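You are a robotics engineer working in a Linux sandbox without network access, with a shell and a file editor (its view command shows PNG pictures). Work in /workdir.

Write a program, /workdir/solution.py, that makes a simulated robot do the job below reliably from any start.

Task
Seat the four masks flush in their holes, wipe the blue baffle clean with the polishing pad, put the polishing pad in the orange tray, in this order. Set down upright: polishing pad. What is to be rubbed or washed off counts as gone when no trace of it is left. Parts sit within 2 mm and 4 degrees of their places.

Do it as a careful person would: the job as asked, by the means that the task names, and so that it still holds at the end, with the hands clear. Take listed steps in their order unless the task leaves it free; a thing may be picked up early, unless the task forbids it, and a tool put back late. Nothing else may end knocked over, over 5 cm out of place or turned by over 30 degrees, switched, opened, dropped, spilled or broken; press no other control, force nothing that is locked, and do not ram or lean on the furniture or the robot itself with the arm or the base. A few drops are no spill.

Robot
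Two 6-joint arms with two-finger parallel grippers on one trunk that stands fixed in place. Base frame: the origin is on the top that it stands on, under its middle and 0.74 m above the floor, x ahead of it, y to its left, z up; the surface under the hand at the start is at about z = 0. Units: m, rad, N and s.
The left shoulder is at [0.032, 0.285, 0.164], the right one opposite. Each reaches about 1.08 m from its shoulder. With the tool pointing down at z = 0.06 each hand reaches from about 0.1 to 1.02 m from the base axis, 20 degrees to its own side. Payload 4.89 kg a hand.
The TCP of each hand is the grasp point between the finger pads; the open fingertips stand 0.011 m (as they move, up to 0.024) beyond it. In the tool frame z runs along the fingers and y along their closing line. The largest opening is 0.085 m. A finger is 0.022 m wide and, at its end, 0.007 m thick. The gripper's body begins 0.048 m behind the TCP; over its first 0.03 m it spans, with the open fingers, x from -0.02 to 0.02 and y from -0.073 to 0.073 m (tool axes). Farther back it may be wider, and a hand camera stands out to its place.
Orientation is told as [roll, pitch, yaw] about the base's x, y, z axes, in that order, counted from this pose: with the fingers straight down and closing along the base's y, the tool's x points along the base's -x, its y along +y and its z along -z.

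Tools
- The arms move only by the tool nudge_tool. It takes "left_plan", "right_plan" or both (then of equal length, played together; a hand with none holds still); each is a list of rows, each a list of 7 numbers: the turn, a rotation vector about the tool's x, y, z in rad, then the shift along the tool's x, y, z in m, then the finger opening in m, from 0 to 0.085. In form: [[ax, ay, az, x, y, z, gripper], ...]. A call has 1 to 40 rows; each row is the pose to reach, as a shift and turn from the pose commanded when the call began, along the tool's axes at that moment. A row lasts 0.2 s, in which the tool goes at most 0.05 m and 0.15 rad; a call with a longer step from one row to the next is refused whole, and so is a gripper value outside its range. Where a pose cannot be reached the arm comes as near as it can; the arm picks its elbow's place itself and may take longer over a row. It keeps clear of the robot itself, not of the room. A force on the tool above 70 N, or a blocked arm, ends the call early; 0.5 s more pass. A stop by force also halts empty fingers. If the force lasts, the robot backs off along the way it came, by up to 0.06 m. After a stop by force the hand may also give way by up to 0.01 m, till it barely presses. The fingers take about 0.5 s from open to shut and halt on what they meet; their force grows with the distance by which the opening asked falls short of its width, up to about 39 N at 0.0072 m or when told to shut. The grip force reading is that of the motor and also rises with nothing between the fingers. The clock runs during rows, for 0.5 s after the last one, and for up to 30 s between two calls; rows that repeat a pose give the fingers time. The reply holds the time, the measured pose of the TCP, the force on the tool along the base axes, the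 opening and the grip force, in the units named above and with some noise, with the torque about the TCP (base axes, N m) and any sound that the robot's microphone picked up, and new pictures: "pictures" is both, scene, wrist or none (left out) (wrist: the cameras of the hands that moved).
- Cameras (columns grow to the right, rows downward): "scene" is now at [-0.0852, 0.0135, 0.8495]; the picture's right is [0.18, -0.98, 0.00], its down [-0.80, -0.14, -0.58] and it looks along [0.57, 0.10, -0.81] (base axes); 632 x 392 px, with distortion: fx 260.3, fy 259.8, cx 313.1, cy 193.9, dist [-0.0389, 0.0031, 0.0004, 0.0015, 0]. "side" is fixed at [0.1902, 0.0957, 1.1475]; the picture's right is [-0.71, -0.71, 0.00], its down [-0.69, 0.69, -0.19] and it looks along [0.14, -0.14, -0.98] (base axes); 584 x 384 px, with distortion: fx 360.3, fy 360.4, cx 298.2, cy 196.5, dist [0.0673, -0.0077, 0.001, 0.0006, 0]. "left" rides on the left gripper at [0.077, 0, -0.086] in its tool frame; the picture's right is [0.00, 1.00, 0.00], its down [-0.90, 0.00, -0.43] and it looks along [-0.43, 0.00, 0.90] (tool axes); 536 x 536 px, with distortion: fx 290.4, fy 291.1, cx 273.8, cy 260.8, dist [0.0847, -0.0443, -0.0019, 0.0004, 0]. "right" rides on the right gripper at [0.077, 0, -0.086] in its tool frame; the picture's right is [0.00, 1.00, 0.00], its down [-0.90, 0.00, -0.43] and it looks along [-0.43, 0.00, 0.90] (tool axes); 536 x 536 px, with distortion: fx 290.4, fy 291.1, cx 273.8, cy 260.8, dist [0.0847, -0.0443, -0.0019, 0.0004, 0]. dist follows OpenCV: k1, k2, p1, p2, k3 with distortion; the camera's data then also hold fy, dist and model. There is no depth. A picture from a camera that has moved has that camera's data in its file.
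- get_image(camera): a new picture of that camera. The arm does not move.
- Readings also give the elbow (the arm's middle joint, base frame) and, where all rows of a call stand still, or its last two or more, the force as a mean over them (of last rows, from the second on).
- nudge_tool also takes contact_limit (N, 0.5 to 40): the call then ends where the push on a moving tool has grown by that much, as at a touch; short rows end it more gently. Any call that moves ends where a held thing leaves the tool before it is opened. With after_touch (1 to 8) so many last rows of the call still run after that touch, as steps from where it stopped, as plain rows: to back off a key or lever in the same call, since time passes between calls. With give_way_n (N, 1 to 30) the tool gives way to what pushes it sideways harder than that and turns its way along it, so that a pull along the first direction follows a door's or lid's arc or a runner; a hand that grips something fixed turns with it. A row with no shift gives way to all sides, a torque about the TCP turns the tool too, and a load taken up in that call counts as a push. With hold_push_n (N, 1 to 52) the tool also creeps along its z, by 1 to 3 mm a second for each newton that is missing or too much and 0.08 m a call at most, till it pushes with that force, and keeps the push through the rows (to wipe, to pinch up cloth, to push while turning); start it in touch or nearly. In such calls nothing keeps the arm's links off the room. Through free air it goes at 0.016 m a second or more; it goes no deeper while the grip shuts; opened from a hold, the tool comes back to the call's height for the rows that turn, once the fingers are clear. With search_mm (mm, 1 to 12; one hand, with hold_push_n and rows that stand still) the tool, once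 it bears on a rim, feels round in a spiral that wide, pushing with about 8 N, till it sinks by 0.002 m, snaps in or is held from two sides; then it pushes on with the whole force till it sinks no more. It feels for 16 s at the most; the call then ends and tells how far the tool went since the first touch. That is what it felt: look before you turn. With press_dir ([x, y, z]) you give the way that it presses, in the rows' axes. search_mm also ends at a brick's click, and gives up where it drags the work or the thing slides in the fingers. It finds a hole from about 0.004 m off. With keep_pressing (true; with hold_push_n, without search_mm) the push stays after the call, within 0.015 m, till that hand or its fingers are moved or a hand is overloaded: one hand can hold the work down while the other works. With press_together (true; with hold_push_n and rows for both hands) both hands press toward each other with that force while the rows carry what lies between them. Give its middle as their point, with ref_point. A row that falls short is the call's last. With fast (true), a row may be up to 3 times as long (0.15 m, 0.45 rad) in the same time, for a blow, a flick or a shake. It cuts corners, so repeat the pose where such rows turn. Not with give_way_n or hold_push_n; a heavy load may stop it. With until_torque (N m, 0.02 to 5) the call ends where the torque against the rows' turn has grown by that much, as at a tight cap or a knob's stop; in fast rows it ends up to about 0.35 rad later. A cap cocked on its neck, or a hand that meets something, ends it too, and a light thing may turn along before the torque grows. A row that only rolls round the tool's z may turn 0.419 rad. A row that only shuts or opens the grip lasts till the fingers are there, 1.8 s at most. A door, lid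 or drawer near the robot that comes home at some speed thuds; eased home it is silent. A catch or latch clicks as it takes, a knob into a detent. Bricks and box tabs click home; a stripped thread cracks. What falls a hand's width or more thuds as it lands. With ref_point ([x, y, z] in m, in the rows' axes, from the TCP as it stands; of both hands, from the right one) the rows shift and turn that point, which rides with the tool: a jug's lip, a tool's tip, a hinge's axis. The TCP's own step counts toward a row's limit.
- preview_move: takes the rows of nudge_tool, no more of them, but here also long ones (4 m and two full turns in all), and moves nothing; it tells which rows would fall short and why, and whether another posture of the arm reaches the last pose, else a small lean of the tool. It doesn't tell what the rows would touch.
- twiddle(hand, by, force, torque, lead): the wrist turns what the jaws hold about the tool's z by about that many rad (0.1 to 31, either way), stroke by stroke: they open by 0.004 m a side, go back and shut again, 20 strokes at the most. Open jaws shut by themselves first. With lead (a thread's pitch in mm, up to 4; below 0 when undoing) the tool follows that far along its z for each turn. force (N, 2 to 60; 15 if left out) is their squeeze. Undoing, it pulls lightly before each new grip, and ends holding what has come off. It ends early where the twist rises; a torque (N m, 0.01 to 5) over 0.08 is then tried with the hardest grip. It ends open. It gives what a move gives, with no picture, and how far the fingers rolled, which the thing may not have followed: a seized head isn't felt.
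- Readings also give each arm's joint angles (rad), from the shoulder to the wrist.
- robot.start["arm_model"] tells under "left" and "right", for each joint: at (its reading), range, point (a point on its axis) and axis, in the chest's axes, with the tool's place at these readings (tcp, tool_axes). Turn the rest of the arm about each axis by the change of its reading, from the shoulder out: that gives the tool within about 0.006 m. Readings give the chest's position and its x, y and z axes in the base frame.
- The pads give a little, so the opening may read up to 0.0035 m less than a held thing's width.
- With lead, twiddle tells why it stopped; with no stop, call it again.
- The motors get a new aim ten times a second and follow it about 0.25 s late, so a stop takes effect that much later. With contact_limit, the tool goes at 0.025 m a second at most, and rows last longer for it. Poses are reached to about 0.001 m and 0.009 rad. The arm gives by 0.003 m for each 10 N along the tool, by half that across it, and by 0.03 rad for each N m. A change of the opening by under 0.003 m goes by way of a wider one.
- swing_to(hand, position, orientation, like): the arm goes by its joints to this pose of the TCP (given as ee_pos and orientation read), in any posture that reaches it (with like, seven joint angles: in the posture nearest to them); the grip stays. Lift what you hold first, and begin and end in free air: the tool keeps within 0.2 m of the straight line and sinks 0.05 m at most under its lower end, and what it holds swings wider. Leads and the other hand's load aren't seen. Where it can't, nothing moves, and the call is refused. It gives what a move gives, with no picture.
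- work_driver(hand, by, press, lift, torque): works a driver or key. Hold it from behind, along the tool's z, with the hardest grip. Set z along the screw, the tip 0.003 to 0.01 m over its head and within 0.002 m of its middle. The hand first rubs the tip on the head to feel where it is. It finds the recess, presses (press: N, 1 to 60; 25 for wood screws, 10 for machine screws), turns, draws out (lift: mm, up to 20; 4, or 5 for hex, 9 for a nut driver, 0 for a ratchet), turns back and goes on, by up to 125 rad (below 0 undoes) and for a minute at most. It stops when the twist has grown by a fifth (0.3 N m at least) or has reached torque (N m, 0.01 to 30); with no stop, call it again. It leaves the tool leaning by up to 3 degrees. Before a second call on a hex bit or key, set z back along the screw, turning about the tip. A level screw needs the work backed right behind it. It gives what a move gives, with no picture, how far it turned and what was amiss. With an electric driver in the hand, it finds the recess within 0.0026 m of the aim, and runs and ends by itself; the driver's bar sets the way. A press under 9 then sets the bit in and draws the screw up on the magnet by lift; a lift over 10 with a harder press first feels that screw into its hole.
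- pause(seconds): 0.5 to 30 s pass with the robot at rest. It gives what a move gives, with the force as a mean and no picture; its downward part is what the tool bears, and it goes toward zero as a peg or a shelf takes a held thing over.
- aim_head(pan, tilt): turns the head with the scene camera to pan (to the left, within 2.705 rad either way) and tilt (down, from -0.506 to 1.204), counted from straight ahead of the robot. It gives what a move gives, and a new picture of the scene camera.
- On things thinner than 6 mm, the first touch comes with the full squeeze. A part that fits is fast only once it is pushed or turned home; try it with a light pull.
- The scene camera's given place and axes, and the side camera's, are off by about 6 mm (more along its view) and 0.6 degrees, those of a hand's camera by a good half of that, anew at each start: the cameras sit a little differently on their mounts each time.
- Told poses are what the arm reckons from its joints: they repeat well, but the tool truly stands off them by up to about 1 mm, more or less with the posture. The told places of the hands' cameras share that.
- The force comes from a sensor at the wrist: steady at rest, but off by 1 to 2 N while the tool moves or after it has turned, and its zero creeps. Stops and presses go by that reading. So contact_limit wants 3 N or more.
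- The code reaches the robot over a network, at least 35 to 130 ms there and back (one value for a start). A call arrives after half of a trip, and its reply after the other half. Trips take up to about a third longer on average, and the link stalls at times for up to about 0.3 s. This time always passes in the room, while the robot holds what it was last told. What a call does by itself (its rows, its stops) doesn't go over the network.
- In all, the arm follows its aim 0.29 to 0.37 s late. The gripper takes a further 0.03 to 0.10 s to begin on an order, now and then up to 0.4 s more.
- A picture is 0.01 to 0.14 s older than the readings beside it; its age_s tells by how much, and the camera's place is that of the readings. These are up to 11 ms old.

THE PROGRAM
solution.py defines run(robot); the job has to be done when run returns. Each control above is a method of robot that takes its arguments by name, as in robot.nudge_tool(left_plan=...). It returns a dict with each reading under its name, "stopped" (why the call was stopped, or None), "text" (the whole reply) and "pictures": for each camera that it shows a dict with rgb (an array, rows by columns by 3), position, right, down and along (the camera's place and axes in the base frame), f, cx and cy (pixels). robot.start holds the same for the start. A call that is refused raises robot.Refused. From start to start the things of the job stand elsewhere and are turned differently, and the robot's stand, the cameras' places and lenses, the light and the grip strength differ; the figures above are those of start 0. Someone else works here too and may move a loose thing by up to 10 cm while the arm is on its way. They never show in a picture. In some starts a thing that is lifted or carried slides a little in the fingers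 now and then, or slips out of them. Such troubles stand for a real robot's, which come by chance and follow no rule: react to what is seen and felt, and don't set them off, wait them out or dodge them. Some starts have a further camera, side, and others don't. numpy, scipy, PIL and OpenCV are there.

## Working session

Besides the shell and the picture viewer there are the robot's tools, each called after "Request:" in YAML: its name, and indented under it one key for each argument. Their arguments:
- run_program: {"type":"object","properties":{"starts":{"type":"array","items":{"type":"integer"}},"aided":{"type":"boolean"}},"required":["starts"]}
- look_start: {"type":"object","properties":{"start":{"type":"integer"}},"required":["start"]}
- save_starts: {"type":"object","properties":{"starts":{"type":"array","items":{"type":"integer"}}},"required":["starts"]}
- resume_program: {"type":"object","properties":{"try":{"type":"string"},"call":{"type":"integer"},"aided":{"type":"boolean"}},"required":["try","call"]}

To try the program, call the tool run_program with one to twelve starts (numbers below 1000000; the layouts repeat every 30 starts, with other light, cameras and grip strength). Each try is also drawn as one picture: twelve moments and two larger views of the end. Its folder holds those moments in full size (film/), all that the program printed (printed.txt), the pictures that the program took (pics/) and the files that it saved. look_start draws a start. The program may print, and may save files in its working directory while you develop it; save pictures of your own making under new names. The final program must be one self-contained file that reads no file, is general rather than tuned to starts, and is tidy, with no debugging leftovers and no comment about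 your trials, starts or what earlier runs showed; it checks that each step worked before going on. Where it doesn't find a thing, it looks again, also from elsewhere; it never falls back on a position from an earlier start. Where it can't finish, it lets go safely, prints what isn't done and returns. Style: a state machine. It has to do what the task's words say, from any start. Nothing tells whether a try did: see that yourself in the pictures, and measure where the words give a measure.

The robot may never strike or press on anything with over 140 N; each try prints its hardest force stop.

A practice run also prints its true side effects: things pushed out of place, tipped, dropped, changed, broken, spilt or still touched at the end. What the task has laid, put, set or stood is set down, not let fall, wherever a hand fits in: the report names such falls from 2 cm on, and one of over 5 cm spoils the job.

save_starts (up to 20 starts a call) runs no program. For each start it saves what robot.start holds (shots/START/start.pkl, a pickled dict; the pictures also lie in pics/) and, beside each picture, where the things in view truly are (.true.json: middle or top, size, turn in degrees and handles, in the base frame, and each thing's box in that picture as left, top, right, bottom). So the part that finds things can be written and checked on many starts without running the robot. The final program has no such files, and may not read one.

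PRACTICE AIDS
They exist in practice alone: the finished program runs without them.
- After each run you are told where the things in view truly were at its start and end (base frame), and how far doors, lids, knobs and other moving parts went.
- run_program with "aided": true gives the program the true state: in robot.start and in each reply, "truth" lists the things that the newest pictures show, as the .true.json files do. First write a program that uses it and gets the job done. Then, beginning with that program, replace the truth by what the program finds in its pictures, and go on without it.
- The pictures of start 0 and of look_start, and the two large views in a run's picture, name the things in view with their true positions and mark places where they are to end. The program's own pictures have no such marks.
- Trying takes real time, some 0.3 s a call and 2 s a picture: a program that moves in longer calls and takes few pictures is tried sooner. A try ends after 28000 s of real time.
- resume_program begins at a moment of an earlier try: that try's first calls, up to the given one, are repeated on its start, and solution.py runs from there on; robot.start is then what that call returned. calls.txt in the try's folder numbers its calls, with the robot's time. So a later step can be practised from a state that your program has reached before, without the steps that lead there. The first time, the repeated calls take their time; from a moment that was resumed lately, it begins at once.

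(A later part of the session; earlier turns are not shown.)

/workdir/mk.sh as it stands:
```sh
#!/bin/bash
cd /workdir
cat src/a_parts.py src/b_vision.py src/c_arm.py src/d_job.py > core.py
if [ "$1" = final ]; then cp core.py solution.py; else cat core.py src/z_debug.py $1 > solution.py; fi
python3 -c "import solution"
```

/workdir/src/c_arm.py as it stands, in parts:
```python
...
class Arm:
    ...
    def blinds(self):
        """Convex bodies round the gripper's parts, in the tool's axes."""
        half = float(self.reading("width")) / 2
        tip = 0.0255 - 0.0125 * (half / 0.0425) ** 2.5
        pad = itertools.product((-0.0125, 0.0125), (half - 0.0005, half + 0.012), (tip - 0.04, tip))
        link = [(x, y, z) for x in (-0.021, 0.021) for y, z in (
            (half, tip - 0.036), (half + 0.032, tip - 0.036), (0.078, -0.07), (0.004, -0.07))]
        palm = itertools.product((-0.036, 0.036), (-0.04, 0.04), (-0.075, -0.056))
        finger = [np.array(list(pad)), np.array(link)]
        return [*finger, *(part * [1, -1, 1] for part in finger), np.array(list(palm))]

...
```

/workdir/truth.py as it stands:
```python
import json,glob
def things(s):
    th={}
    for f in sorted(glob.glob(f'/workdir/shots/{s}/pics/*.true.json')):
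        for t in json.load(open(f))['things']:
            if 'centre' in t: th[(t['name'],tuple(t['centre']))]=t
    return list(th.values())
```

```bash
cd /workdir && cat src/d_job.py src/z_debug.py
```

```text
# ---------------------------------------------------------------- the job

class State(Enum):
    READY = auto()
    FIND_BAFFLE = auto()
    CALIBRATE = auto()
    CHOOSE = auto()
    LOCATE = auto()
    APPROACH = auto()
    GRIP = auto()
    CARRY = auto()
    ALIGN = auto()
    SEAT = auto()
    CHECK_SEAT = auto()
    WIPE = auto()
    CHECK_WIPE = auto()
    STOW = auto()
    CHECK_STOW = auto()
    CHECK_ALL = auto()
    RECOVER = auto()
    GIVE_UP = auto()
    DONE = auto()


MOST_VISITS = 10                           # of one state within one step of the job
LYING = np.array([0.01, 0.01, 0.004, 0.3, 0.1, 0.1])
HELD = np.array([0.01, 0.01, 0.005, 0.3, 0.15, 0.15])
LOOKOUTS = [(0.24, 0.30), (0.42, 0.33), (0.26, 0.06), (0.2, 0.17), (0.32, 0.46), (0.5, 0.42)]


class Job:
    """The state machine. Each state is the method of its name and returns the next one."""

    def __init__(self, robot):
        self.link = Link(robot)
        self.arms = [Arm(self.link, "right"), Arm(self.link, "left")]
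        self.bench = Bench()
        self.holes = None
        self.filled = {}                   # hole's number -> the mask seen seated in it
        self.hole = None                   # number of the hole that is being filled
        self.shape = None                  # what is being fetched
        self.target = None
        self.grasp = None
        self.place_yaw = 0.0
        self.bad_grasps = []
        self.dirt = None
        self.clean = False
        self.stowed = False
        self.visits = Counter()

    def run(self):
        state = State.READY
        while state is not State.DONE:
            self.visits[state, self.hole] += 1
            if self.visits[state, self.hole] > MOST_VISITS:
                state = State.GIVE_UP
            try:
                state = getattr(self, state.name.lower())()
            except (Trouble, self.link.robot.Refused) as trouble:
                print(f"{state.name.lower()}: {trouble}")
                state = State.DONE if state is State.GIVE_UP else State.RECOVER
        self.report()

    def report(self):
        undone = [f"a {shape.name} is not seated" for k, shape in enumerate(MASKS)
                  if k not in self.filled]
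        undone += ["the baffle is not wiped clean"] * (not self.clean)
        undone += ["the pad is not upright in the tray"] * (not self.stowed)
        print("Not done: " + "; ".join(undone) if undone else
              "Done: masks seated, baffle clean, pad upright in the tray.")

    # ---- getting about

    def use(self, arm):
        """Sends the other arm home, out of this one's way."""
        if arm is not self.arm:
            self.travel(self.arm.home)
            self.arm = arm

    def arm_near(self, point):
        return min(self.arms, key=lambda arm: apart(arm.base, point) - 0.15 * (arm is self.arm))

    def travel(self, *goals):
        corners = [self.arm.pose]
        for goal in goals:
            leg = self.bench.route(self.arm, corners[-1], goal, keep_lean=bool(self.arm.grip))
            if leg is None:
                raise Trouble(f"no free way for the {self.arm.name} arm")
            corners += leg[1:]
        self.arm.follow([*self.bench.path(self.arm, corners), corners[-1], corners[-1]])

    def look_at(self, point, distance, yaw=0.0, lean=GAZE):
        """Takes a picture of the point, from farther off or aslant if the arm needs the room."""
        outward = np.arctan2(*(np.asarray(point)[:2] - self.arm.base[:2])[::-1])
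        stances = [(yaw, lean), (yaw, 0.0), (outward, 0.35), (outward, -0.2), (outward, 0.55)]
        for farther, stance in itertools.product((0.0, 0.06, 0.12, 0.2), stances):
            pose = looking_at(point, distance + farther, *stance)
            gap, depth = self.bench.room(self.arm, pose)
            if gap > OWN_BODY_GAP + 0.012 and not depth and self.bench.route(
                    self.arm, self.arm.pose, pose):
                self.travel(pose)
                return self.arm.look()
        raise Trouble("no place to look from")

    # ---- keeping track of things

    def detect(self, view, shape):
        """Loose things of that shape in the view, on the bench or on the baffle."""
        found = []
        for floor in (0.0,) if shape is TRAY else (0.0, BAFFLE_TOP):
            height = view.origin[2] - floor
            grid = Grid(view.origin, min(1.1 * height, 0.4), floor + shape.thickness,
                        0.002 if height > 0.2 else 0.0012)
            like, seen = view.flatten(view.likeness(shape.colour), grid)
            for k, hole in enumerate(self.holes):
                if (k in self.filled) == (shape.colour == "wood"):
                    like = like * ~self.shadow(view, hole, grid)
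            for thing in match(grid, like, seen, shape, count=3):
                over = self.bench.on_baffle(thing.pose, 0.02 if floor else -0.02)
                if thing.score > 0.55 and over == bool(floor):
                    found.append(thing)
        kept = []
        for thing in sorted(found, key=lambda thing: -thing.score):
            if any(apart(thing.pose, other.pose) < shape.radius for other in kept):
                continue
            if shape is not TRAY:
                fit = refine(thing, [view], LYING)
                if fit.score < 0.5 or not has_knob(view, fit):
                    continue
                thing = Thing(shape, fit.pose, thing.score + fit.score)
            kept.append(thing)
        return kept

    @staticmethod
    def shadow(view, hole, grid):
        """The part of the grid that is in line with a hole."""
        image = np.zeros(view.free.shape, np.uint8)
        points, normals = sampled(hole.shape.outline, 32)
        pixels = view.project(placed(points + 0.002 * normals, hole.pose))
        cv2.fillConvexPoly(image, cv2.convexHull(np.clip(pixels, -9000, 9000).astype(np.int32)), 1)
        return view.flatten(image, grid)[0] > 0.5

    def note(self, view):
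        """Brings the list of loose things up to date with a picture; returns those in it."""
        fresh = []
        wanted = {MASKS[k] for k in range(len(MASKS)) if k not in self.filled} | {PAD, TRAY}
        for shape in (WOOFER, TWEETER, PORT, PAD, TRAY):
            if shape in wanted:
                fresh += self.detect(view, shape)

        def outdated(old):
            rim = placed(sampled(old.shape.outline, 16)[0], old.pose)
            return view.sees(rim).all() or any(
                new.shape is old.shape and apart(new.pose, old.pose) < 0.11 for new in fresh)

        self.bench.loose = fresh + [old for old in self.bench.loose if not outdated(old)]
        return fresh

    def known(self, shape):
        return max((thing for thing in self.bench.loose if thing.shape is shape),
                   key=lambda thing: thing.score, default=None)

    def search(self, shape):
        """Looks the bench over, with either hand, until a thing of that shape shows."""
        for arm in sorted(self.arms, key=lambda arm: arm is not self.arm):
            self.use(arm)
            for x, y in LOOKOUTS:
                self.note(self.look_at([x, arm.side * y, 0.0], 0.4))
                if self.known(shape):
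                    return

    def baffle_grid(self):
        return Grid(self.bench.baffle, BAFFLE_SIZE / 2 - 0.006, self.holes[0].pose[2], 0.001,
                    self.bench.baffle[2])

    # ---- states: getting ready

    def ready(self):
        for arm in self.arms:
            arm.move(np.r_[arm.pose[:2], max(arm.pose[2], SAFE_HEIGHT), arm.pose[3:]])
            arm.move(arm.home, step=0.04)
        return State.FIND_BAFFLE

    def find_baffle(self):
        self.use(self.arms[0])
        for spot in ((0.3, 0.0), (0.3, -0.2), (0.35, 0.12), (0.45, 0.0)):
            for _ in range(2):
                view = self.look_at([*spot, 0.0], 0.42)
                baffle, whole = find_baffle(view)
                self.holes = find_holes(view, baffle) if whole else None
                if self.holes:
                    self.bench.baffle = baffle
                    return State.CALIBRATE
                if baffle is None:
                    break
                spot = baffle[:2]
        raise Trouble("the baffle and its four holes are not to be seen")

    def calibrate(self):
        """Calibrates one hand's camera, and has that hand look over its side of the bench."""
        arm = next(arm for arm in self.arms if arm.holes is None)
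        self.use(arm)
        middle = np.r_[self.bench.baffle[:2], BAFFLE_TOP]
        vary = 0.1 * (self.visits[State.CALIBRATE, None] - 1)
        views = [self.look_at(middle, distance, -arm.side * (yaw + vary), lean)
                 for distance, yaw, lean in ((0.33, 0.0, GAZE), (0.19, -0.2, 0.4),
                                             (0.22, 1.2, 0.6), (0.2, 2.2, GAZE))]
        holes = calibrate(views, self.holes)
        if holes[0].score < 0.75:
            arm.camera.mount = np.zeros(6)
            raise Trouble("the views of the holes do not agree")
        arm.holes = self.holes = holes
        baffle, whole = find_baffle(views[0])
        if whole and self.dirt is None:
            self.bench.baffle = baffle
        dirt = find_dirt(views, self.baffle_grid(), holes)[0]
        self.dirt = dirt if self.dirt is None else dirt & ndimage.binary_dilation(self.dirt, iterations=5)
        x, y = LOOKOUTS[0]
        self.note(self.look_at([x, arm.side * y, 0.0], 0.4))
        return State.CHOOSE

    def choose(self):
        """Picks the next step of the job."""
        if self.holes is None:
            return State.READY
        if any(arm.holes is None for arm in self.arms):
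            return State.CALIBRATE
        empty = [k for k in range(len(MASKS)) if k not in self.filled]
        if not empty:
            self.hole, self.shape = None, PAD
            return State.CHECK_ALL if self.clean and self.stowed else State.LOCATE
        if self.hole not in empty:
            self.shape = MASKS[empty[0]]
            mask = self.known(self.shape)
            source = mask.pose if mask else self.arm.base
            self.hole = max((k for k in empty if MASKS[k] is self.shape),
                            key=lambda k: apart(self.holes[k].pose, source))
        return State.LOCATE

    # ---- states: picking up

    def locate(self):
        if not self.known(self.shape):
            self.search(self.shape)
        thing = self.known(self.shape)
        if thing is None:
            raise Trouble(f"the {self.shape.name} is not to be seen")
        tray = self.known(TRAY) if self.shape is PAD else None
        self.use(self.arm_near((tray or thing).pose))
        fresh = self.note(self.look_at(thing.pose, 0.28))
        self.target = min((new for new in fresh if new.shape is self.shape),
                          key=lambda new: apart(new.pose, thing.pose), default=None)
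        if self.target is None:
            self.bench.loose = [old for old in self.bench.loose if old is not thing]
            return State.LOCATE
        return State.APPROACH

    @staticmethod
    def grasp_pose(thing, yaw, lean):
        """The fingers round the knob, their tips just clear of the plate."""
        normal = thing_axes(thing.pose)[:, 2]
        slope = np.abs(normal @ hand_axes([0, 0, 0, yaw, lean]))
        height = slope @ [FINGER_HALF, 0.025, TIP_AHEAD] + (0.011 if thing.shape is PAD else 0.0025)
        return np.r_[thing.pose[:3] + height * normal, yaw, lean]

    def approach_opening(self, thing, yaw):
        across = turned(thing.shape.knob, thing.pose[3] - yaw)[:, 1]
        return float(np.ptp(across)) + 0.02

    def strain(self, pose):
        """How unwelcome a pose is for want of room; infinite where the arm cannot take it."""
        gap, depth = self.bench.room(self.arm, pose)
        if gap < OWN_BODY_GAP - 0.004:
            return np.inf
        return 40 * max(OWN_BODY_GAP + 0.016 - gap, 0) + 60 * depth

    def place_options(self, thing, grasp):
        """Cost and hand pose for each way of holding the thing, so gripped, over its place."""
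        if thing.shape is PAD:
            spot = np.r_[self.bench.baffle[:2], BAFFLE_TOP + PAD.thickness]
            yaws = -self.arm.side * np.array([0.0, 0.8, 1.57])
        else:
            spot = self.arm.holes[self.hole].pose
            turn = wrapped(spot[3] - thing.pose[3], thing.shape.period)
            yaws = grasp[3] + turn + (thing.shape.period or 0.5) * np.arange(-2, 3)
        poses = [np.r_[spot[:3] + grasp[:3] - thing.pose[:3], yaw, grasp[4]] for yaw in yaws]
        return sorted(((self.strain(pose) + 0.15 * abs(pose[3] - grasp[3]), pose) for pose in poses),
                      key=lambda option: option[0])

    def grasp_options(self, thing):
        """Cost, grasp and pose over the place for the ways of taking a thing, best first."""
        if thing.shape.has_bar:
            turns = [(thing.pose[3] + k * np.pi / 2 + skew, 0.5 * (k % 2) + 4 * abs(skew))
                     for k in range(-5, 5) for skew in (0, -0.13, 0.13, -0.26, 0.26, -0.45, 0.45)]
        else:
            turns = [(yaw, 0.0) for yaw in np.radians(np.arange(-195, 196, 15))]
        liked_lean = {PAD: 0.0, WOOFER: 0.26}.get(thing.shape, 0.44)
        blocks = self.bench.blocks(without=thing)
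        options = []
        for (yaw, cost), lean in itertools.product(turns, np.radians(
                [-30, -20, 0, 15, 25, 32, 38, 44, 50])):
            if abs(yaw) > 3.8:
                continue
            grasp = self.grasp_pose(thing, yaw, lean)
            cost += self.strain(grasp)
            if cost == np.inf:
                continue
            cost += self.strain(shifted(drawn_back(grasp, 0.03), 0.01 * UP))
            room = self.bench.hand_headroom(self.arm, grasp, self.approach_opening(thing, yaw), blocks, 0.004)
            cost += 400 * max(0.003 - room, 0) + 1.5 * abs(lean - liked_lean) + 1.5 * (lean < 0)
            cost += 0.15 * abs(yaw + 0.4 * self.arm.side)
            cost += 2 * sum(apart(bad, grasp) < 0.02 and np.abs(bad[3:] - grasp[3:]).max() < 0.2
                            for bad in self.bad_grasps)
            options += [(cost + extra, grasp, place)
                        for extra, place in self.place_options(thing, grasp)[:2] if cost + extra < np.inf]
        return sorted(options, key=lambda option: option[0])

    def approach(self):
        """Brings the open hand up to the thing and sees that it still lies there."""
        arm, thing = self.arm, self.target
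        for _, grasp, place in self.grasp_options(thing)[:60]:
            hover = shifted(drawn_back(grasp, 0.05), 0.015 * UP)
            corners = self.bench.route(arm, arm.pose, hover)
            if (corners and self.bench.route(arm, drawn_back(grasp, 0.02), shifted(place, 0.02 * UP), True)
                    and arm.can_follow(stepped([*corners, grasp], 0.04))):
                break
        else:
            raise Trouble(f"the {thing.shape.name} is out of reach")
< truncated lines 330-400 >
...):
        """Takes the mask low over the baffle's plain strip to its hole."""
        arm = self.arm
        self.note(self.measure_load())
        for cost, place in self.place_options(arm.load(), arm.pose):
            self.place_yaw = place[3]
            goal = self.over_hole(0.012)
            strip = shifted(goal, [*turned([-0.085, 0.0], self.bench.baffle[2]), 0.0])
            for goals in ([strip, goal], [goal])[apart(arm.pose, goal) < 0.085:]:
                if cost < np.inf and all(self.strain(b) < np.inf and self.bench.route(arm, a, b, True)
                                         for a, b in zip([arm.pose, *goals], goals)):
                    self.travel(*goals)
                    return State.ALIGN
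        raise Trouble(f"the {self.shape.name} cannot be brought to its hole in this grip")

    def align(self):
        """Centres the mask just over its hole, by what the camera sees of it."""
        arm = self.arm
        for _ in range(6):
            self.measure_load()
            goal = self.over_hole(0.003)
            off = goal - arm.pose
            if np.hypot(*off[:2]) < 0.0006 and abs(off[2]) < 0.002 and np.abs(off[3:]).max() < 0.02:
                break
            if self.strain(goal) == np.inf:
                raise Trouble(f"the {self.shape.name} has turned too far in the fingers")
            arm.move(goal, step=0.005, rest=2)
        return State.SEAT

    def seat(self):
        """Lowers the mask until it bears, pushes it home and lets go."""
        arm = self.arm
        top = arm.holes[self.hole].pose[2]
        over, home = self.over_hole(0.002), self.over_hole(-0.009)
        arm.follow([over, *stepped([over, home], 0.001)], contact_limit=TOUCH)
        if arm.load().pose[2] - top > 0.0018:
            print(f"the {self.shape.name} bears on the rim; feeling for the hole")
            arm.press([arm.pose] * 3, SEAT_PUSH, search_mm=3)
        else:
            arm.press([arm.pose] * 6, SEAT_PUSH)
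        proud = arm.load().pose[2] - top
        if proud > 0.002 and self.visits[State.SEAT, self.hole] % 3:
            arm.move(shifted(arm.pose, 0.018 * UP), step=0.004, rest=2)
            return State.ALIGN
        self.let_go(SEAT_PUSH)
        return State.CHECK_SEAT

    def let_go(self, push):
        """Eases the push, opens the fingers and draws the hand clear."""
        arm = self.arm
        if push:
            arm.move(shifted(arm.pose, 0.8 * GIVE * push * UP))
        arm.set_fingers(min(float(arm.reading("width")) + 0.016, WIDE_OPEN))
        arm.move(shifted(drawn_back(arm.pose, 0.035), 0.02 * UP), step=0.012)
        arm.opening = WIDE_OPEN

    def seated_mask(self, number, views):
        """The mask in that hole if it sits flush and true there, else None."""
        hole = self.arm.holes[number]
        mask = refine(hole, views, LYING, (4, 3, 2.5))
        off = mask.pose - hole.pose
        flush = (mask.score > 0.6 and all(has_knob(view, mask) for view in views)
                 and np.hypot(*off[:2]) < 0.0016 and abs(off[2]) < 0.0015
                 and mask.tilt * mask.shape.radius < 0.0018
                 and abs(wrapped(off[3], mask.shape.period)) < 0.06)
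        return mask if flush else None

    def views_of_hole(self, number):
        yaw = np.clip(-self.arm.side * self.arm.pose[3], 0.0, 2.2) * -self.arm.side
        return [self.look_at(self.arm.holes[number].pose, 0.18, yaw, lean) for lean in (0.4, -0.1)]

    def check_seat(self):
        views = self.views_of_hole(self.hole)
        mask = self.seated_mask(self.hole, views)
        if mask:
            self.filled[self.hole] = mask
            self.bench.seated = list(self.filled.values())
        else:
            print(f"the {self.shape.name} does not sit flush; taking it up again")
            self.note(views[-1])
        return State.CHOOSE

    # ---- states: wiping

    def strokes(self):
        """Overlapping lanes along the baffle that cover the dirt and keep off the knobs."""
        grid = self.baffle_grid()
        limit = BAFFLE_SIZE / 2 - 0.018
        labels, count = ndimage.label(ndimage.binary_dilation(self.dirt, iterations=15))
        strokes = []
        for label in range(1, count + 1):
            spots = grid.local[self.dirt & (labels == label)]
            low, high = spots.min(axis=0), spots.max(axis=0)
            inset = np.array([min(0.01, (high - low)[0] / 2 - 0.004), -0.02])
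            low, high = np.clip([low + inset, high - inset], -limit, limit)
            lanes = np.linspace(low[0], high[0], int(np.ceil((high - low)[0] / 0.014)) + 1)
            ends = [low[1], high[1]][::int(-self.arm.side)]
            corners = [np.array([x, y, 0, 0, 0]) for x in lanes for y in (*ends, ends[0])]
            points = turned(stepped([corners[0], *corners], 0.012)[:, :2], self.bench.baffle[2])
            points += self.bench.baffle[:2]
            free = cdist(points, [hole.pose[:2] for hole in self.holes]).min(axis=1) > 0.047
            strokes += [points[part] for part in ndimage.find_objects(ndimage.label(free)[0])]
        return strokes

    def set_down(self, spot, floor):
        """Lowers the load on a floor of about that height until it bears."""
        arm = self.arm
        rest = np.r_[spot[:2], floor + arm.grip[0].thickness, arm.load().pose[3]]
        down = self.hand_for(rest, arm.pose[3])
        if not arm.move(shifted(down, -0.008 * UP), step=0.002, contact_limit=TOUCH):
            raise Trouble(f"the {self.shape.name} met nothing to stand on")

    def bring_pad(self, spot, height):
        """Carries the pad over the spot, with its underside at that height."""
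        poses = [self.hand_for(np.r_[spot[:2], height + PAD.thickness], -self.arm.side * yaw)
                 for yaw in (0.0, 0.4, 0.8, 1.2, 1.57, -0.4)]
        self.travel(min(poses, key=lambda pose: self.strain(pose) + 0.1 * abs(pose[3])))

    def wipe(self):
        arm = self.arm
        top = arm.holes[0].pose[2]
        for stroke in self.strokes():
            self.bring_pad(stroke[0], top + 0.014)
            self.set_down(stroke[0], top)
            arm.press([arm.pose] * 4, WIPE_PUSH)
            offset = arm.pose[:2] - stroke[0]
            for part in np.array_split(stroke, len(stroke) // 25 + 1):
                arm.press([np.r_[point + offset, arm.pose[2:]] for point in part], WIPE_PUSH)
            arm.move(shifted(arm.pose, 0.018 * UP), step=0.006)
        return State.CHECK_WIPE

    def look_past_pad(self):
        view, pad = self.arm.look(), self.arm.load()
        view.hide(placed(np.vstack([at_height(circle(0.035), z) for z in (-0.02, 0.01)]), pad.pose))
        view.hide(placed(np.vstack([at_height(circle(0.022), z) for z in (0.0, 0.05)]), pad.pose))
        return view

    def check_wipe(self):
        """Looks at the wiped lacquer from several places, the pad still in hand."""
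        grid = self.baffle_grid()
        middle = grid.xy[self.dirt].mean(axis=0) if self.dirt.any() else self.bench.baffle[:2]
        views = []
        for aside in (-0.05, 0.0, 0.05):
            self.bring_pad(middle + [0.055, aside * self.arm.side], BAFFLE_TOP + 0.04)
            views.append(self.look_past_pad())
        self.dirt = find_dirt(views, grid, self.arm.holes)[0]
        self.clean = not self.dirt.any()
        return self.holding()

    # ---- states: putting the pad away

    def stow(self):
        arm = self.arm
        tray = self.known(TRAY)
        spots = [(tray.pose[:2] + [0.03, 0.0], 0.04)] if tray else []
        spots += [((x + 0.06, arm.side * y), 0.2) for x, y in LOOKOUTS[:3]]
        for spot, height in spots:
            self.bring_pad(spot, height)
            trays = self.detect(self.look_past_pad(), TRAY)
            if trays:
                break
        else:
            raise Trouble("the orange tray is not to be seen")
        tray = trays[0]
        self.bench.loose = [tray] + [old for old in self.bench.loose if old.shape is not TRAY]
        self.bring_pad(tray.pose, TRAY.thickness + 0.014)
        self.set_down(tray.pose, TRAY_FLOOR)
        arm.press([arm.pose] * 4, WIPE_PUSH)
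        self.let_go(WIPE_PUSH)
        self.target = tray
        return State.CHECK_STOW

    def check_stow(self):
        views = [self.look_at(self.target.pose, 0.25, 0.0, lean) for lean in (-0.15, GAZE)]
        self.note(views[-1])
        pad, tray = self.known(PAD), self.known(TRAY) or self.target
        if pad:
            pad = refine(pad, views, LYING)
            inside = np.abs(turned(pad.pose[:2] - tray.pose[:2], -tray.pose[3])).max() < 0.025
            self.stowed = inside and pad.tilt < 0.15 and pad.pose[2] < TRAY_FLOOR + PAD.thickness + 0.006
        if not self.stowed:
            print("the pad does not stand in the tray; taking it up again")
        return State.CHOOSE

    def check_all(self):
        """With the hands empty: the masks are still in place, and no dirt is left anywhere."""
        middle = np.r_[self.bench.baffle[:2], BAFFLE_TOP]
        views = [self.look_at(middle + [ahead, aside * self.arm.side, 0], 0.29)
                 for ahead, aside in ((-0.03, -0.07), (0.03, 0.0), (-0.03, 0.07))]
        self.dirt = find_dirt(views, self.baffle_grid(), self.arm.holes)[0]
        self.clean = not self.dirt.any()
        for number in list(self.filled):
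            seeing = [view for view in views if view.sees(self.holes[number].pose[None, :3] + 0.024 * UP)[0]]
            if not (seeing and self.seated_mask(number, seeing)
                    or self.seated_mask(number, self.views_of_hole(number))):
                print(f"the {MASKS[number].name} has come out of its seat")
                del self.filled[number]
        self.bench.seated = list(self.filled.values())
        if not self.clean or len(self.filled) < len(MASKS):
            return State.CHOOSE
        self.travel(self.arm.home)
        return State.DONE

    # ---- states: after trouble

    def recover(self):
        """Gets the hand clear, and goes on from what it then holds or sees."""
        arm = self.arm
        last = arm.load() if arm.grip else None
        self.link.readings = self.link.robot.pause(seconds=0.8)
        if arm.grip and arm.reading("width") > 0.006:
            arm.move(shifted(arm.pose, 0.01 * UP), step=0.005, rest=2)
            return self.holding()
        arm.grip = None
        if arm.pose[2] < 0.15:
            self.let_go(0.0)
        arm.opening = WIDE_OPEN
        if last:
            self.note(self.look_at(np.r_[last.pose[:2], 0.0], 0.33))
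        return State.CHOOSE

    def give_up(self):
        """Stands what is held on whatever is under it, and takes the hand away."""
        arm = self.arm
        if arm.grip:
            arm.grip = None
            arm.move(shifted(arm.pose, -arm.pose[2] * UP), step=0.003, contact_limit=TOUCH)
        self.let_go(0.0)
        self.travel(arm.home)
        return State.DONE


def run(robot):
    Job(robot).run()


# ======== practice harness
import pickle as _pk, time as _tm, traceback as _tb
np.set_printoptions(precision=4, suppress=True, linewidth=220)
_META = []; _J = {}
def _truth(shape, pose):
    ts = [t for t in _J.get('truth') or [] if t['name'] == shape.name and 'centre' in t]
    if not ts: return ''
    t = min(ts, key=lambda t: apart(t['centre'], pose))
    return f" TRUE {t['centre']} yaw {t['yaw']+90} tilt {t['tilt']}"
def _fmt(t):
    p = t.pose
    return f"{t.shape.name[:5]} {(p[:3]*1000).round(1)} {np.degrees(p[3:]).round(1)} s{t.score:.2f}"
def _wrap(cls, name, after=None, before=None):
    f = getattr(cls, name) if isinstance(cls, type) else cls[name]
    def g(*a, **k):
        if before: before(*a, **k)
        r = f(*a, **k)
        if after: after(r, *a, **k)
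        return r
    if isinstance(cls, type): setattr(cls, name, g)
    else: cls[name] = g
def _st(name):
    def b(job):
        _J['state'] = name
        print(f"[{job.link.readings['t']:.0f}s cpu{_tm.process_time()-_J['t0']:.0f} c{_J['n']} v{len(_META)}] {name.upper()} {job.arm.name}")
    return b
for _s in State:
    if _s is not State.DONE: _wrap(Job, _s.name.lower(), before=_st(_s.name.lower()))
def _look(view, arm):
    job = _J['job']
    _META.append(dict(call=_J['n'], arm=arm.name, state=_J['state'], mount=arm.camera.mount.copy(), white=arm.camera.white.copy(),
        readings={k: v for k, v in arm.link.readings.items() if k not in ('pictures', 'text', 'truth')}, truth=_J.get('truth'),
        grip=(arm.grip[0].name,) + arm.grip[1:] if arm.grip else None, holes=[h.pose for h in arm.holes or job.holes or []], baffle=job.bench.baffle, filled=list(job.filled), hole=job.hole))
_wrap(Arm, 'look', _look)
_wrap(Job, 'note', lambda r, *a: print('   note', ' | '.join(_fmt(t) for t in r)))
_wrap(Job, 'approach', lambda r, j: r is State.GRIP and print('   grasp', j.grasp[:3], np.degrees(j.grasp[3:]).round(), 'room', np.round(j.bench.room(j.arm, j.grasp), 3), _truth(j.shape, j.grasp)))
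def _refine(r, thing, views, slack, *a):
    if slack is HELD: print('   held', _fmt(r), 'd', ((r.pose - thing.pose)[:3] * 1000).round(1), np.degrees((r.pose - thing.pose)[3:]).round(1), _truth(r.shape, r.pose))
    elif _J['state'].startswith('check') and (len(views) > 1 or a): print('   CHECK', _fmt(r), 'd', ((r.pose - thing.pose)[:3] * 1000).round(1), _truth(r.shape, r.pose))
_wrap(globals(), 'refine', _refine)
_wrap(globals(), 'calibrate', lambda r, v, h: print('   mount', (v[0].camera.mount * 1000).round(1), ' | '.join(_fmt(t) for t in r)))
_wrap(globals(), 'find_dirt', lambda r, v, g, h: print('   dirt', r[0].sum(), 'judged', r[1].sum(), *((g.xy[r[0]].min(0), g.xy[r[0]].max(0)) if r[0].any() else ())))
def _nudge(r, link, **k):
    opts = {a: b for a, b in k.items() if not a.endswith('plan') and a != 'press_dir'}
    arm = _J['job'].arm
    extra = [l for l in link.readings['text'].split('\n') if 'sound' in l or 'heard' in l or 'short' in l or 'search' in l]
    if opts or r or extra:
        print('   nudge', opts, 'F', arm.reading('force'), 'w', arm.reading('width'), _fmt(arm.load()) if arm.grip else arm.pose, (r or '')[:60 if 'as much as was asked' in (r or '') else 300], extra or '')
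_wrap(Link, 'nudge', _nudge)
class _Spy:
    def __init__(s, r): s._r = r
    def __getattr__(s, n):
        f = getattr(s._r, n)
        if n in ('start', 'Refused'): return f
        def g(**k):
            _J['n'] += 1
            r = f(**k)
            if n == 'get_image': _J['truth'] = r.get('truth')
            if n == 'preview_move' and 'fall short' in r['text']: print('   preview', r['text'][:150])
            return r
        return g
def run(robot):
    _J.update(t0=_tm.process_time(), n=0)
    _J['job'] = Job(_Spy(robot))
    try: _J['job'].run()
    except Exception: print(_tb.format_exc()); raise
    finally:
        _pk.dump(_META, open('meta.pkl', 'wb'))
        open('log.txt', 'w').write('\n'.join(_LOG) + '\n')
        _print(_LOG[-1][-300:])
_LOG = []; _print = print
def print(*a): _LOG.append(' '.join(str(x) for x in a))
```

```bash
cd /workdir && sed -n 326,402p src/d_job.py; cat t1.py; cat mont.py; ls runs runs/006_start7
```

```text
                    and arm.can_follow(stepped([*corners, grasp], 0.04))):
                break
        else:
            raise Trouble(f"the {thing.shape.name} is out of reach")
        self.travel(hover)
        near = [new for new in self.note(arm.look())
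                if new.shape is thing.shape and apart(new.pose, thing.pose) < 0.008
                and abs(wrapped(new.pose[3] - thing.pose[3], thing.shape.period)) < 0.15]
        if not near:
            print(f"the {thing.shape.name} is not where it was seen; looking again")
            self.note(self.look_at(thing.pose, 0.36))
            return State.LOCATE
        self.target = near[0]
        turn = wrapped(self.target.pose[3] - thing.pose[3], thing.shape.period)
        self.grasp = self.grasp_pose(self.target, grasp[3] + turn * thing.shape.has_bar, grasp[4])
        return State.GRIP

    def grip(self):
        arm, thing, grasp = self.arm, self.target, self.grasp
        self.bad_grasps.append(grasp)
        arm.opening = self.approach_opening(thing, grasp[3])
        arm.move(drawn_back(grasp, 0.045 if thing.shape is PAD else 0.035), step=0.008, rest=1)
        arm.move(grasp, step=0.005, contact_limit=8.0)
        if np.linalg.norm((arm.pose - grasp)[:3]) > 0.005:
            raise Trouble(f"the fingers did not get round the {thing.shape.name}")
        arm.set_fingers(0.0)
        sizes = np.ptp(thing.shape.knob, axis=0)
        if not sizes.min() - 0.004 < arm.reading("width") < sizes.max() + 0.004:
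            raise Trouble(f"the fingers did not shut on the {thing.shape.name}")
        self.bad_grasps.pop()
        arm.take(thing)
        self.bench.loose.remove(thing)
        self.stowed = self.stowed and thing.shape is not PAD
        arm.move(shifted(drawn_back(arm.pose, 0.002), 0.012 * UP), step=0.005, rest=2)
        return self.holding()

    def holding(self):
        """The state that goes on with what the hand holds."""
        if self.shape is not PAD:
            return State.CARRY
        return State.STOW if self.clean else State.WIPE

    # ---- states: seating a mask

    def measure_load(self):
        """Sees how the held mask sits in the fingers."""
        arm = self.arm
        view, guess = arm.look(), arm.load()
        shape = guess.shape
        fit = refine(guess, [view], HELD)
        if fit.score < 0.85:
            grid = Grid(guess.pose, shape.radius + 0.035, guess.pose[2], 0.001)
            yaws = guess.pose[3] + np.arange(-0.6, 0.61, 0.06) if shape.period else None
            rough = match(grid, *view.flatten(view.likeness(shape.colour), grid), shape, yaws, 0.25)[0]
            fit = max(fit, refine(rough, [view], HELD, (14, 10, 6, 4, 2.5)), key=lambda one: one.score)
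        if fit.score < 0.6:
            raise Trouble(f"the {shape.name} is not clearly seen in the fingers")
        arm.take(fit)
        view.hide(placed(at_height(1.1 * shape.outline, 0.0), fit.pose))
        return view

    def hand_for(self, spot, near_yaw):
        """The hand pose that holds the load level at the spot (x, y, z, yaw)."""
        shape, offset, turn = self.arm.grip
        pose = np.array([0, 0, 0, near_yaw, np.arctan2(turn[0, 2], -turn[2, 2])])
        if shape.period:
            pose[3] += wrapped(spot[3] - self.arm.load(pose).pose[3], shape.period)
        return shifted(pose, spot[:3] - hand_axes(pose) @ offset)

    def over_hole(self, height):
        """The hand pose with the mask's underside that high over the baffle."""
        hole = self.arm.holes[self.hole]
        return self.hand_for(shifted(hole.pose, (height + hole.shape.thickness) * UP), self.place_yaw)

    def carry(self):
        """Takes the mask low over the baffle's plain strip to its hole."""
        arm = self.arm
from core import *
import pickle,time
from mont import mont
from truth import things
np.set_printoptions(precision=4,suppress=True,linewidth=200)
class R:
    start=pickle.load(open('shots/0/start.pkl','rb'))
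    def get_image(s,camera): return {'pictures':{camera:s.cur}}
def mkview(job,s):
    arm=[a for a in job.arms if a.name==s['hand']][0]; job.link.readings=s['last']; job.link.robot.cur=s; return arm.look()
def fmt(t): return f"{t.shape.name[:5]} {(t.pose[:3]*1000).round(1)} {np.degrees(t.pose[3:]).round(1)} s{t.score:.2f}"
job=Job(R()); S=pickle.load(open('runs/004_start0/shots.pkl','rb'))
V=[mkview(job,s) for s in S]
b,w=find_baffle(V[0]); print(b,w); H=find_holes(V[0],b); print([fmt(h) for h in H])
t=time.time(); H=calibrate([V[i] for i in (0,5,4,2)],H); print(time.time()-t,V[0].camera.mount,[fmt(h) for h in H])
job.holes=H; job.bench.baffle=b
V=[mkview(job,s) for s in S]
for i in (0,13,14,15):
    t=time.time(); print(i,[fmt(x) for x in job.note(V[i])],time.time()-t)
g=job.baffle_grid(); d,j=find_dirt([V[i] for i in (0,5,4,2)],g,H); print(d.sum(),g.xy[d].min(0),g.xy[d].max(0))
print(fmt(refine(Thing(TWEETER,np.array([.345,.065,.036,0,0,0])),[V[18]],HELD)), fmt(refine(Thing(TWEETER,np.array([.24,-.255,.046,.6,0,0])),[V[17]],HELD)))
ims=[]
W=pickle.load(open('runs/006_start7/shots.pkl','rb'))
for s,v in [(S[i],V[i]) for i in (15,17)]+[(W[0],mkview(job,W[0]))]:
    im=cv2.convertScaleAbs(s['rgb'][...,::-1],alpha=1.5); cv2.drawContours(im,cv2.findContours(v.free,cv2.RETR_LIST,cv2.CHAIN_APPROX_NONE)[0],-1,(0,255,0),1); ims.append(im)
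mont(ims,'v/a.png',3,1)
import sys,cv2,numpy as np
def mont(files,out,cols=3,scale=1.0):
    ims=[cv2.imread(f) if isinstance(f,str) else f for f in files]
    ims=[cv2.resize(i,None,fx=scale,fy=scale,interpolation=cv2.INTER_AREA if scale<1 else cv2.INTER_CUBIC) for i in ims]
    h=max(i.shape[0] for i in ims);w=max(i.shape[1] for i in ims)
    rows=(len(ims)+cols-1)//cols
    M=np.zeros((rows*h,cols*w,3),np.uint8)
    for k,i in enumerate(ims):
        M[k//cols*h:k//cols*h+i.shape[0],k%cols*w:k%cols*w+i.shape[1]]=i
    cv2.imwrite(out,M)
if __name__=='__main__':
    mont(sys.argv[4:],sys.argv[1],int(sys.argv[2]),float(sys.argv[3]))
runs:
003_start0
004_start0
005_start1
005_start12
005_start16
005_start2
005_start23
005_start4
005_start7
005_start9
006_start7

runs/006_start7:
calls.txt
film
film.png
pics
printed.txt
shots.pkl
solution.py
```

View /workdir/start0/pics/000_side.png

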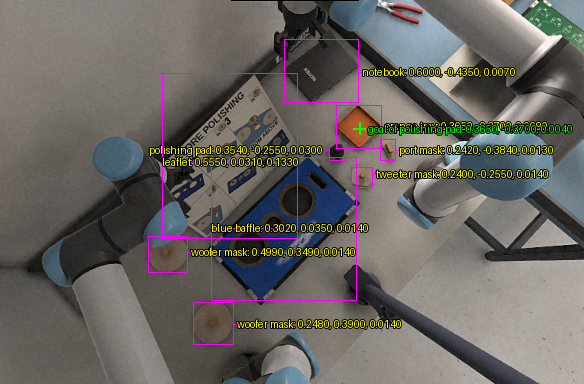

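```bash
cd /workdir && python3 - <<'E'
import re
s=open('src/c_arm.py').read()
old=s[s.index("        tip = 0.0255"):s.index("        finger = [np.array(list(pad))")]
new='''        tip = 0.0248 - 0.0125 * (half / 0.0425) ** 2.5
        pad = itertools.product((-0.012, 0.012), (half - 0.0005, half + 0.011), (tip - 0.04, tip))
        link = [(x, y, z) for x in (-0.016, 0.016) for y, z in (
            (half, tip - 0.038), (half + 0.022, tip - 0.04), (0.066 + half / 6, -0.066), (0.004, -0.07))]
        palm = itertools.product((-0.03, 0.03), (-0.04, 0.04), (-0.085, -0.066))
'''
open('src/c_arm.py','w').write(s.replace(old,new))
E
./mk.sh && python3 t1.py
```

```text
[0.3107 0.0358 0.    ] True
['woofe [332.7 -45.7  23. ] [0. 0. 0.] s0.94', 'woofe [332.7 161.3  23. ] [0. 0. 0.] s0.94', 'tweet [332.7  57.8  23. ] [0. 0. 0.] s0.92', 'port  [ 332.7 -135.7   23. ] [0. 0. 0.] s0.87']
1.0248637199401855 [-0.003  -0.0013 -0.0056  0.001   0.0013  0.0016] ['woofe [330.3 -48.   23. ] [-0.4  0.   0. ] s1.00', 'woofe [330.5 161.7  23. ] [-1.1  0.   0. ] s1.00', 'tweet [330.4  56.9  23. ] [0.1 0.  0. ] s1.00', 'port  [ 330.1 -140.    23. ] [-0.1  0.   0. ] s1.00']
0 [] 3.019805669784546
13 ['tweet [ 240.2 -255.     5.8] [34.8 -0.7  1. ] s1.97'] 1.6808757781982422
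14 ['tweet [ 240.1 -255.     6. ] [34.8 -0.1  0.1] s1.97'] 1.7200393676757812
15 ['tweet [ 240.2 -255.1    5.6] [34.8  1.2 -1.2] s1.97', 'port  [ 241.8 -384.5    4.8] [156.2  -4.1  -1.1] s1.73'] 1.7887904644012451
7103 [ 0.2092 -0.1612] [0.4122 0.2128]
tweet [345.2  64.8  36.3] [-0.8  3.4 -1.3] s1.00 tweet [ 239.8 -254.6   47.2] [34.6 -0.4  0.2] s0.91
```

View /workdir/v/a.png

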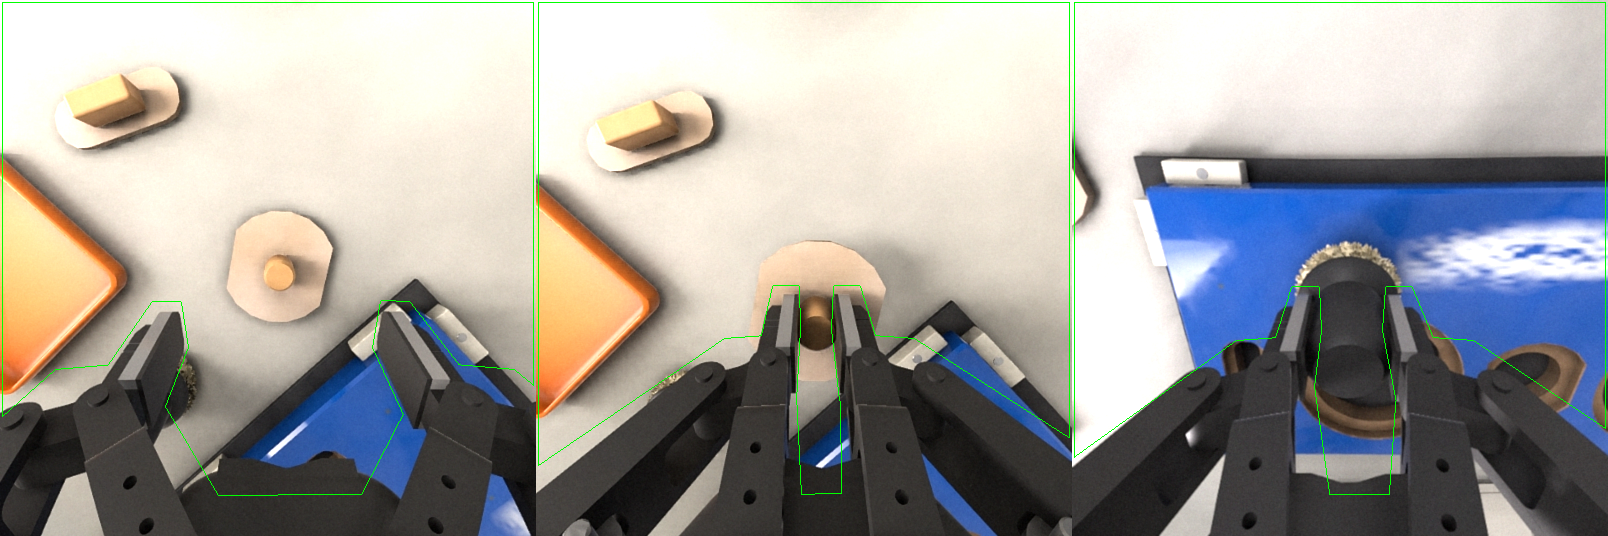

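```bash
cd /workdir && sed -i 's/palm = itertools.product((-0.03, 0.03), (-0.04, 0.04), (-0.085, -0.066))/palm = itertools.product((-0.031, 0.031), (-0.04, 0.04), (-0.08, -0.06))/' src/c_arm.py && ./mk.sh
```

```text
(no output)
```

Request:
run_program:
  starts: [0]
  aided: true

```text
start 0: the program ran to its end; ended at 227 s after 127 calls; force stops 9, the hardest at 81 N; side effects: none; picture: runs/007_start0/film.png
truly, at the start (base frame, m): woofer mask middle [0.248, 0.39, 0.014], turned -125.0 degrees; woofer mask middle [0.499, 0.349, 0.014], turned -75.0 degrees; tweeter mask middle [0.24, -0.255, 0.014], turned -55.0 degrees; port mask middle [0.242, -0.384, 0.013], turned -115.0 degrees; polishing pad middle [0.354, -0.255, 0.03], turned -96.0 degrees; blue baffle middle [0.302, 0.035, 0.014], turned -90.0 degrees; orange tray top [0.365, -0.37, 0.004], turned -90.0 degrees; leaflet middle [0.555, 0.031, 0.133], turned -87.0 degrees; notebook middle [0.6, -0.435, 0.007], turned -6.0 degrees; orange tray middle [0.365, -0.37, 0.009], turned -90.0 degrees; pen pot middle [0.61, 0.535, 0.049], turned -90.0 degrees
truly, at the end (base frame, m): woofer mask middle [0.331, -0.048, 0.031], turned -126.0 degrees; woofer mask middle [0.329, -0.048, 0.059], turned -76.0 degrees; tweeter mask middle [0.24, -0.255, 0.014], turned -55.0 degrees; port mask middle [0.242, -0.384, 0.013], turned -115.0 degrees; polishing pad middle [0.354, -0.255, 0.03], turned -96.0 degrees; blue baffle middle [0.302, 0.035, 0.014], turned -90.0 degrees; orange tray top [0.365, -0.37, 0.004], turned -90.0 degrees; orange tray middle [0.365, -0.37, 0.009], turned -90.0 degrees; pen pot middle [0.61, 0.535, 0.049], turned -90.0 degrees; notebook middle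 [0.6, -0.435, 0.007], turned -6.0 degrees
Not done: a woofer mask is not seated; a woofer mask is not seated; a tweeter mask is not seated; a port mask is not seated; the baffle is not wiped clean; the pad is not upright in the tray
```

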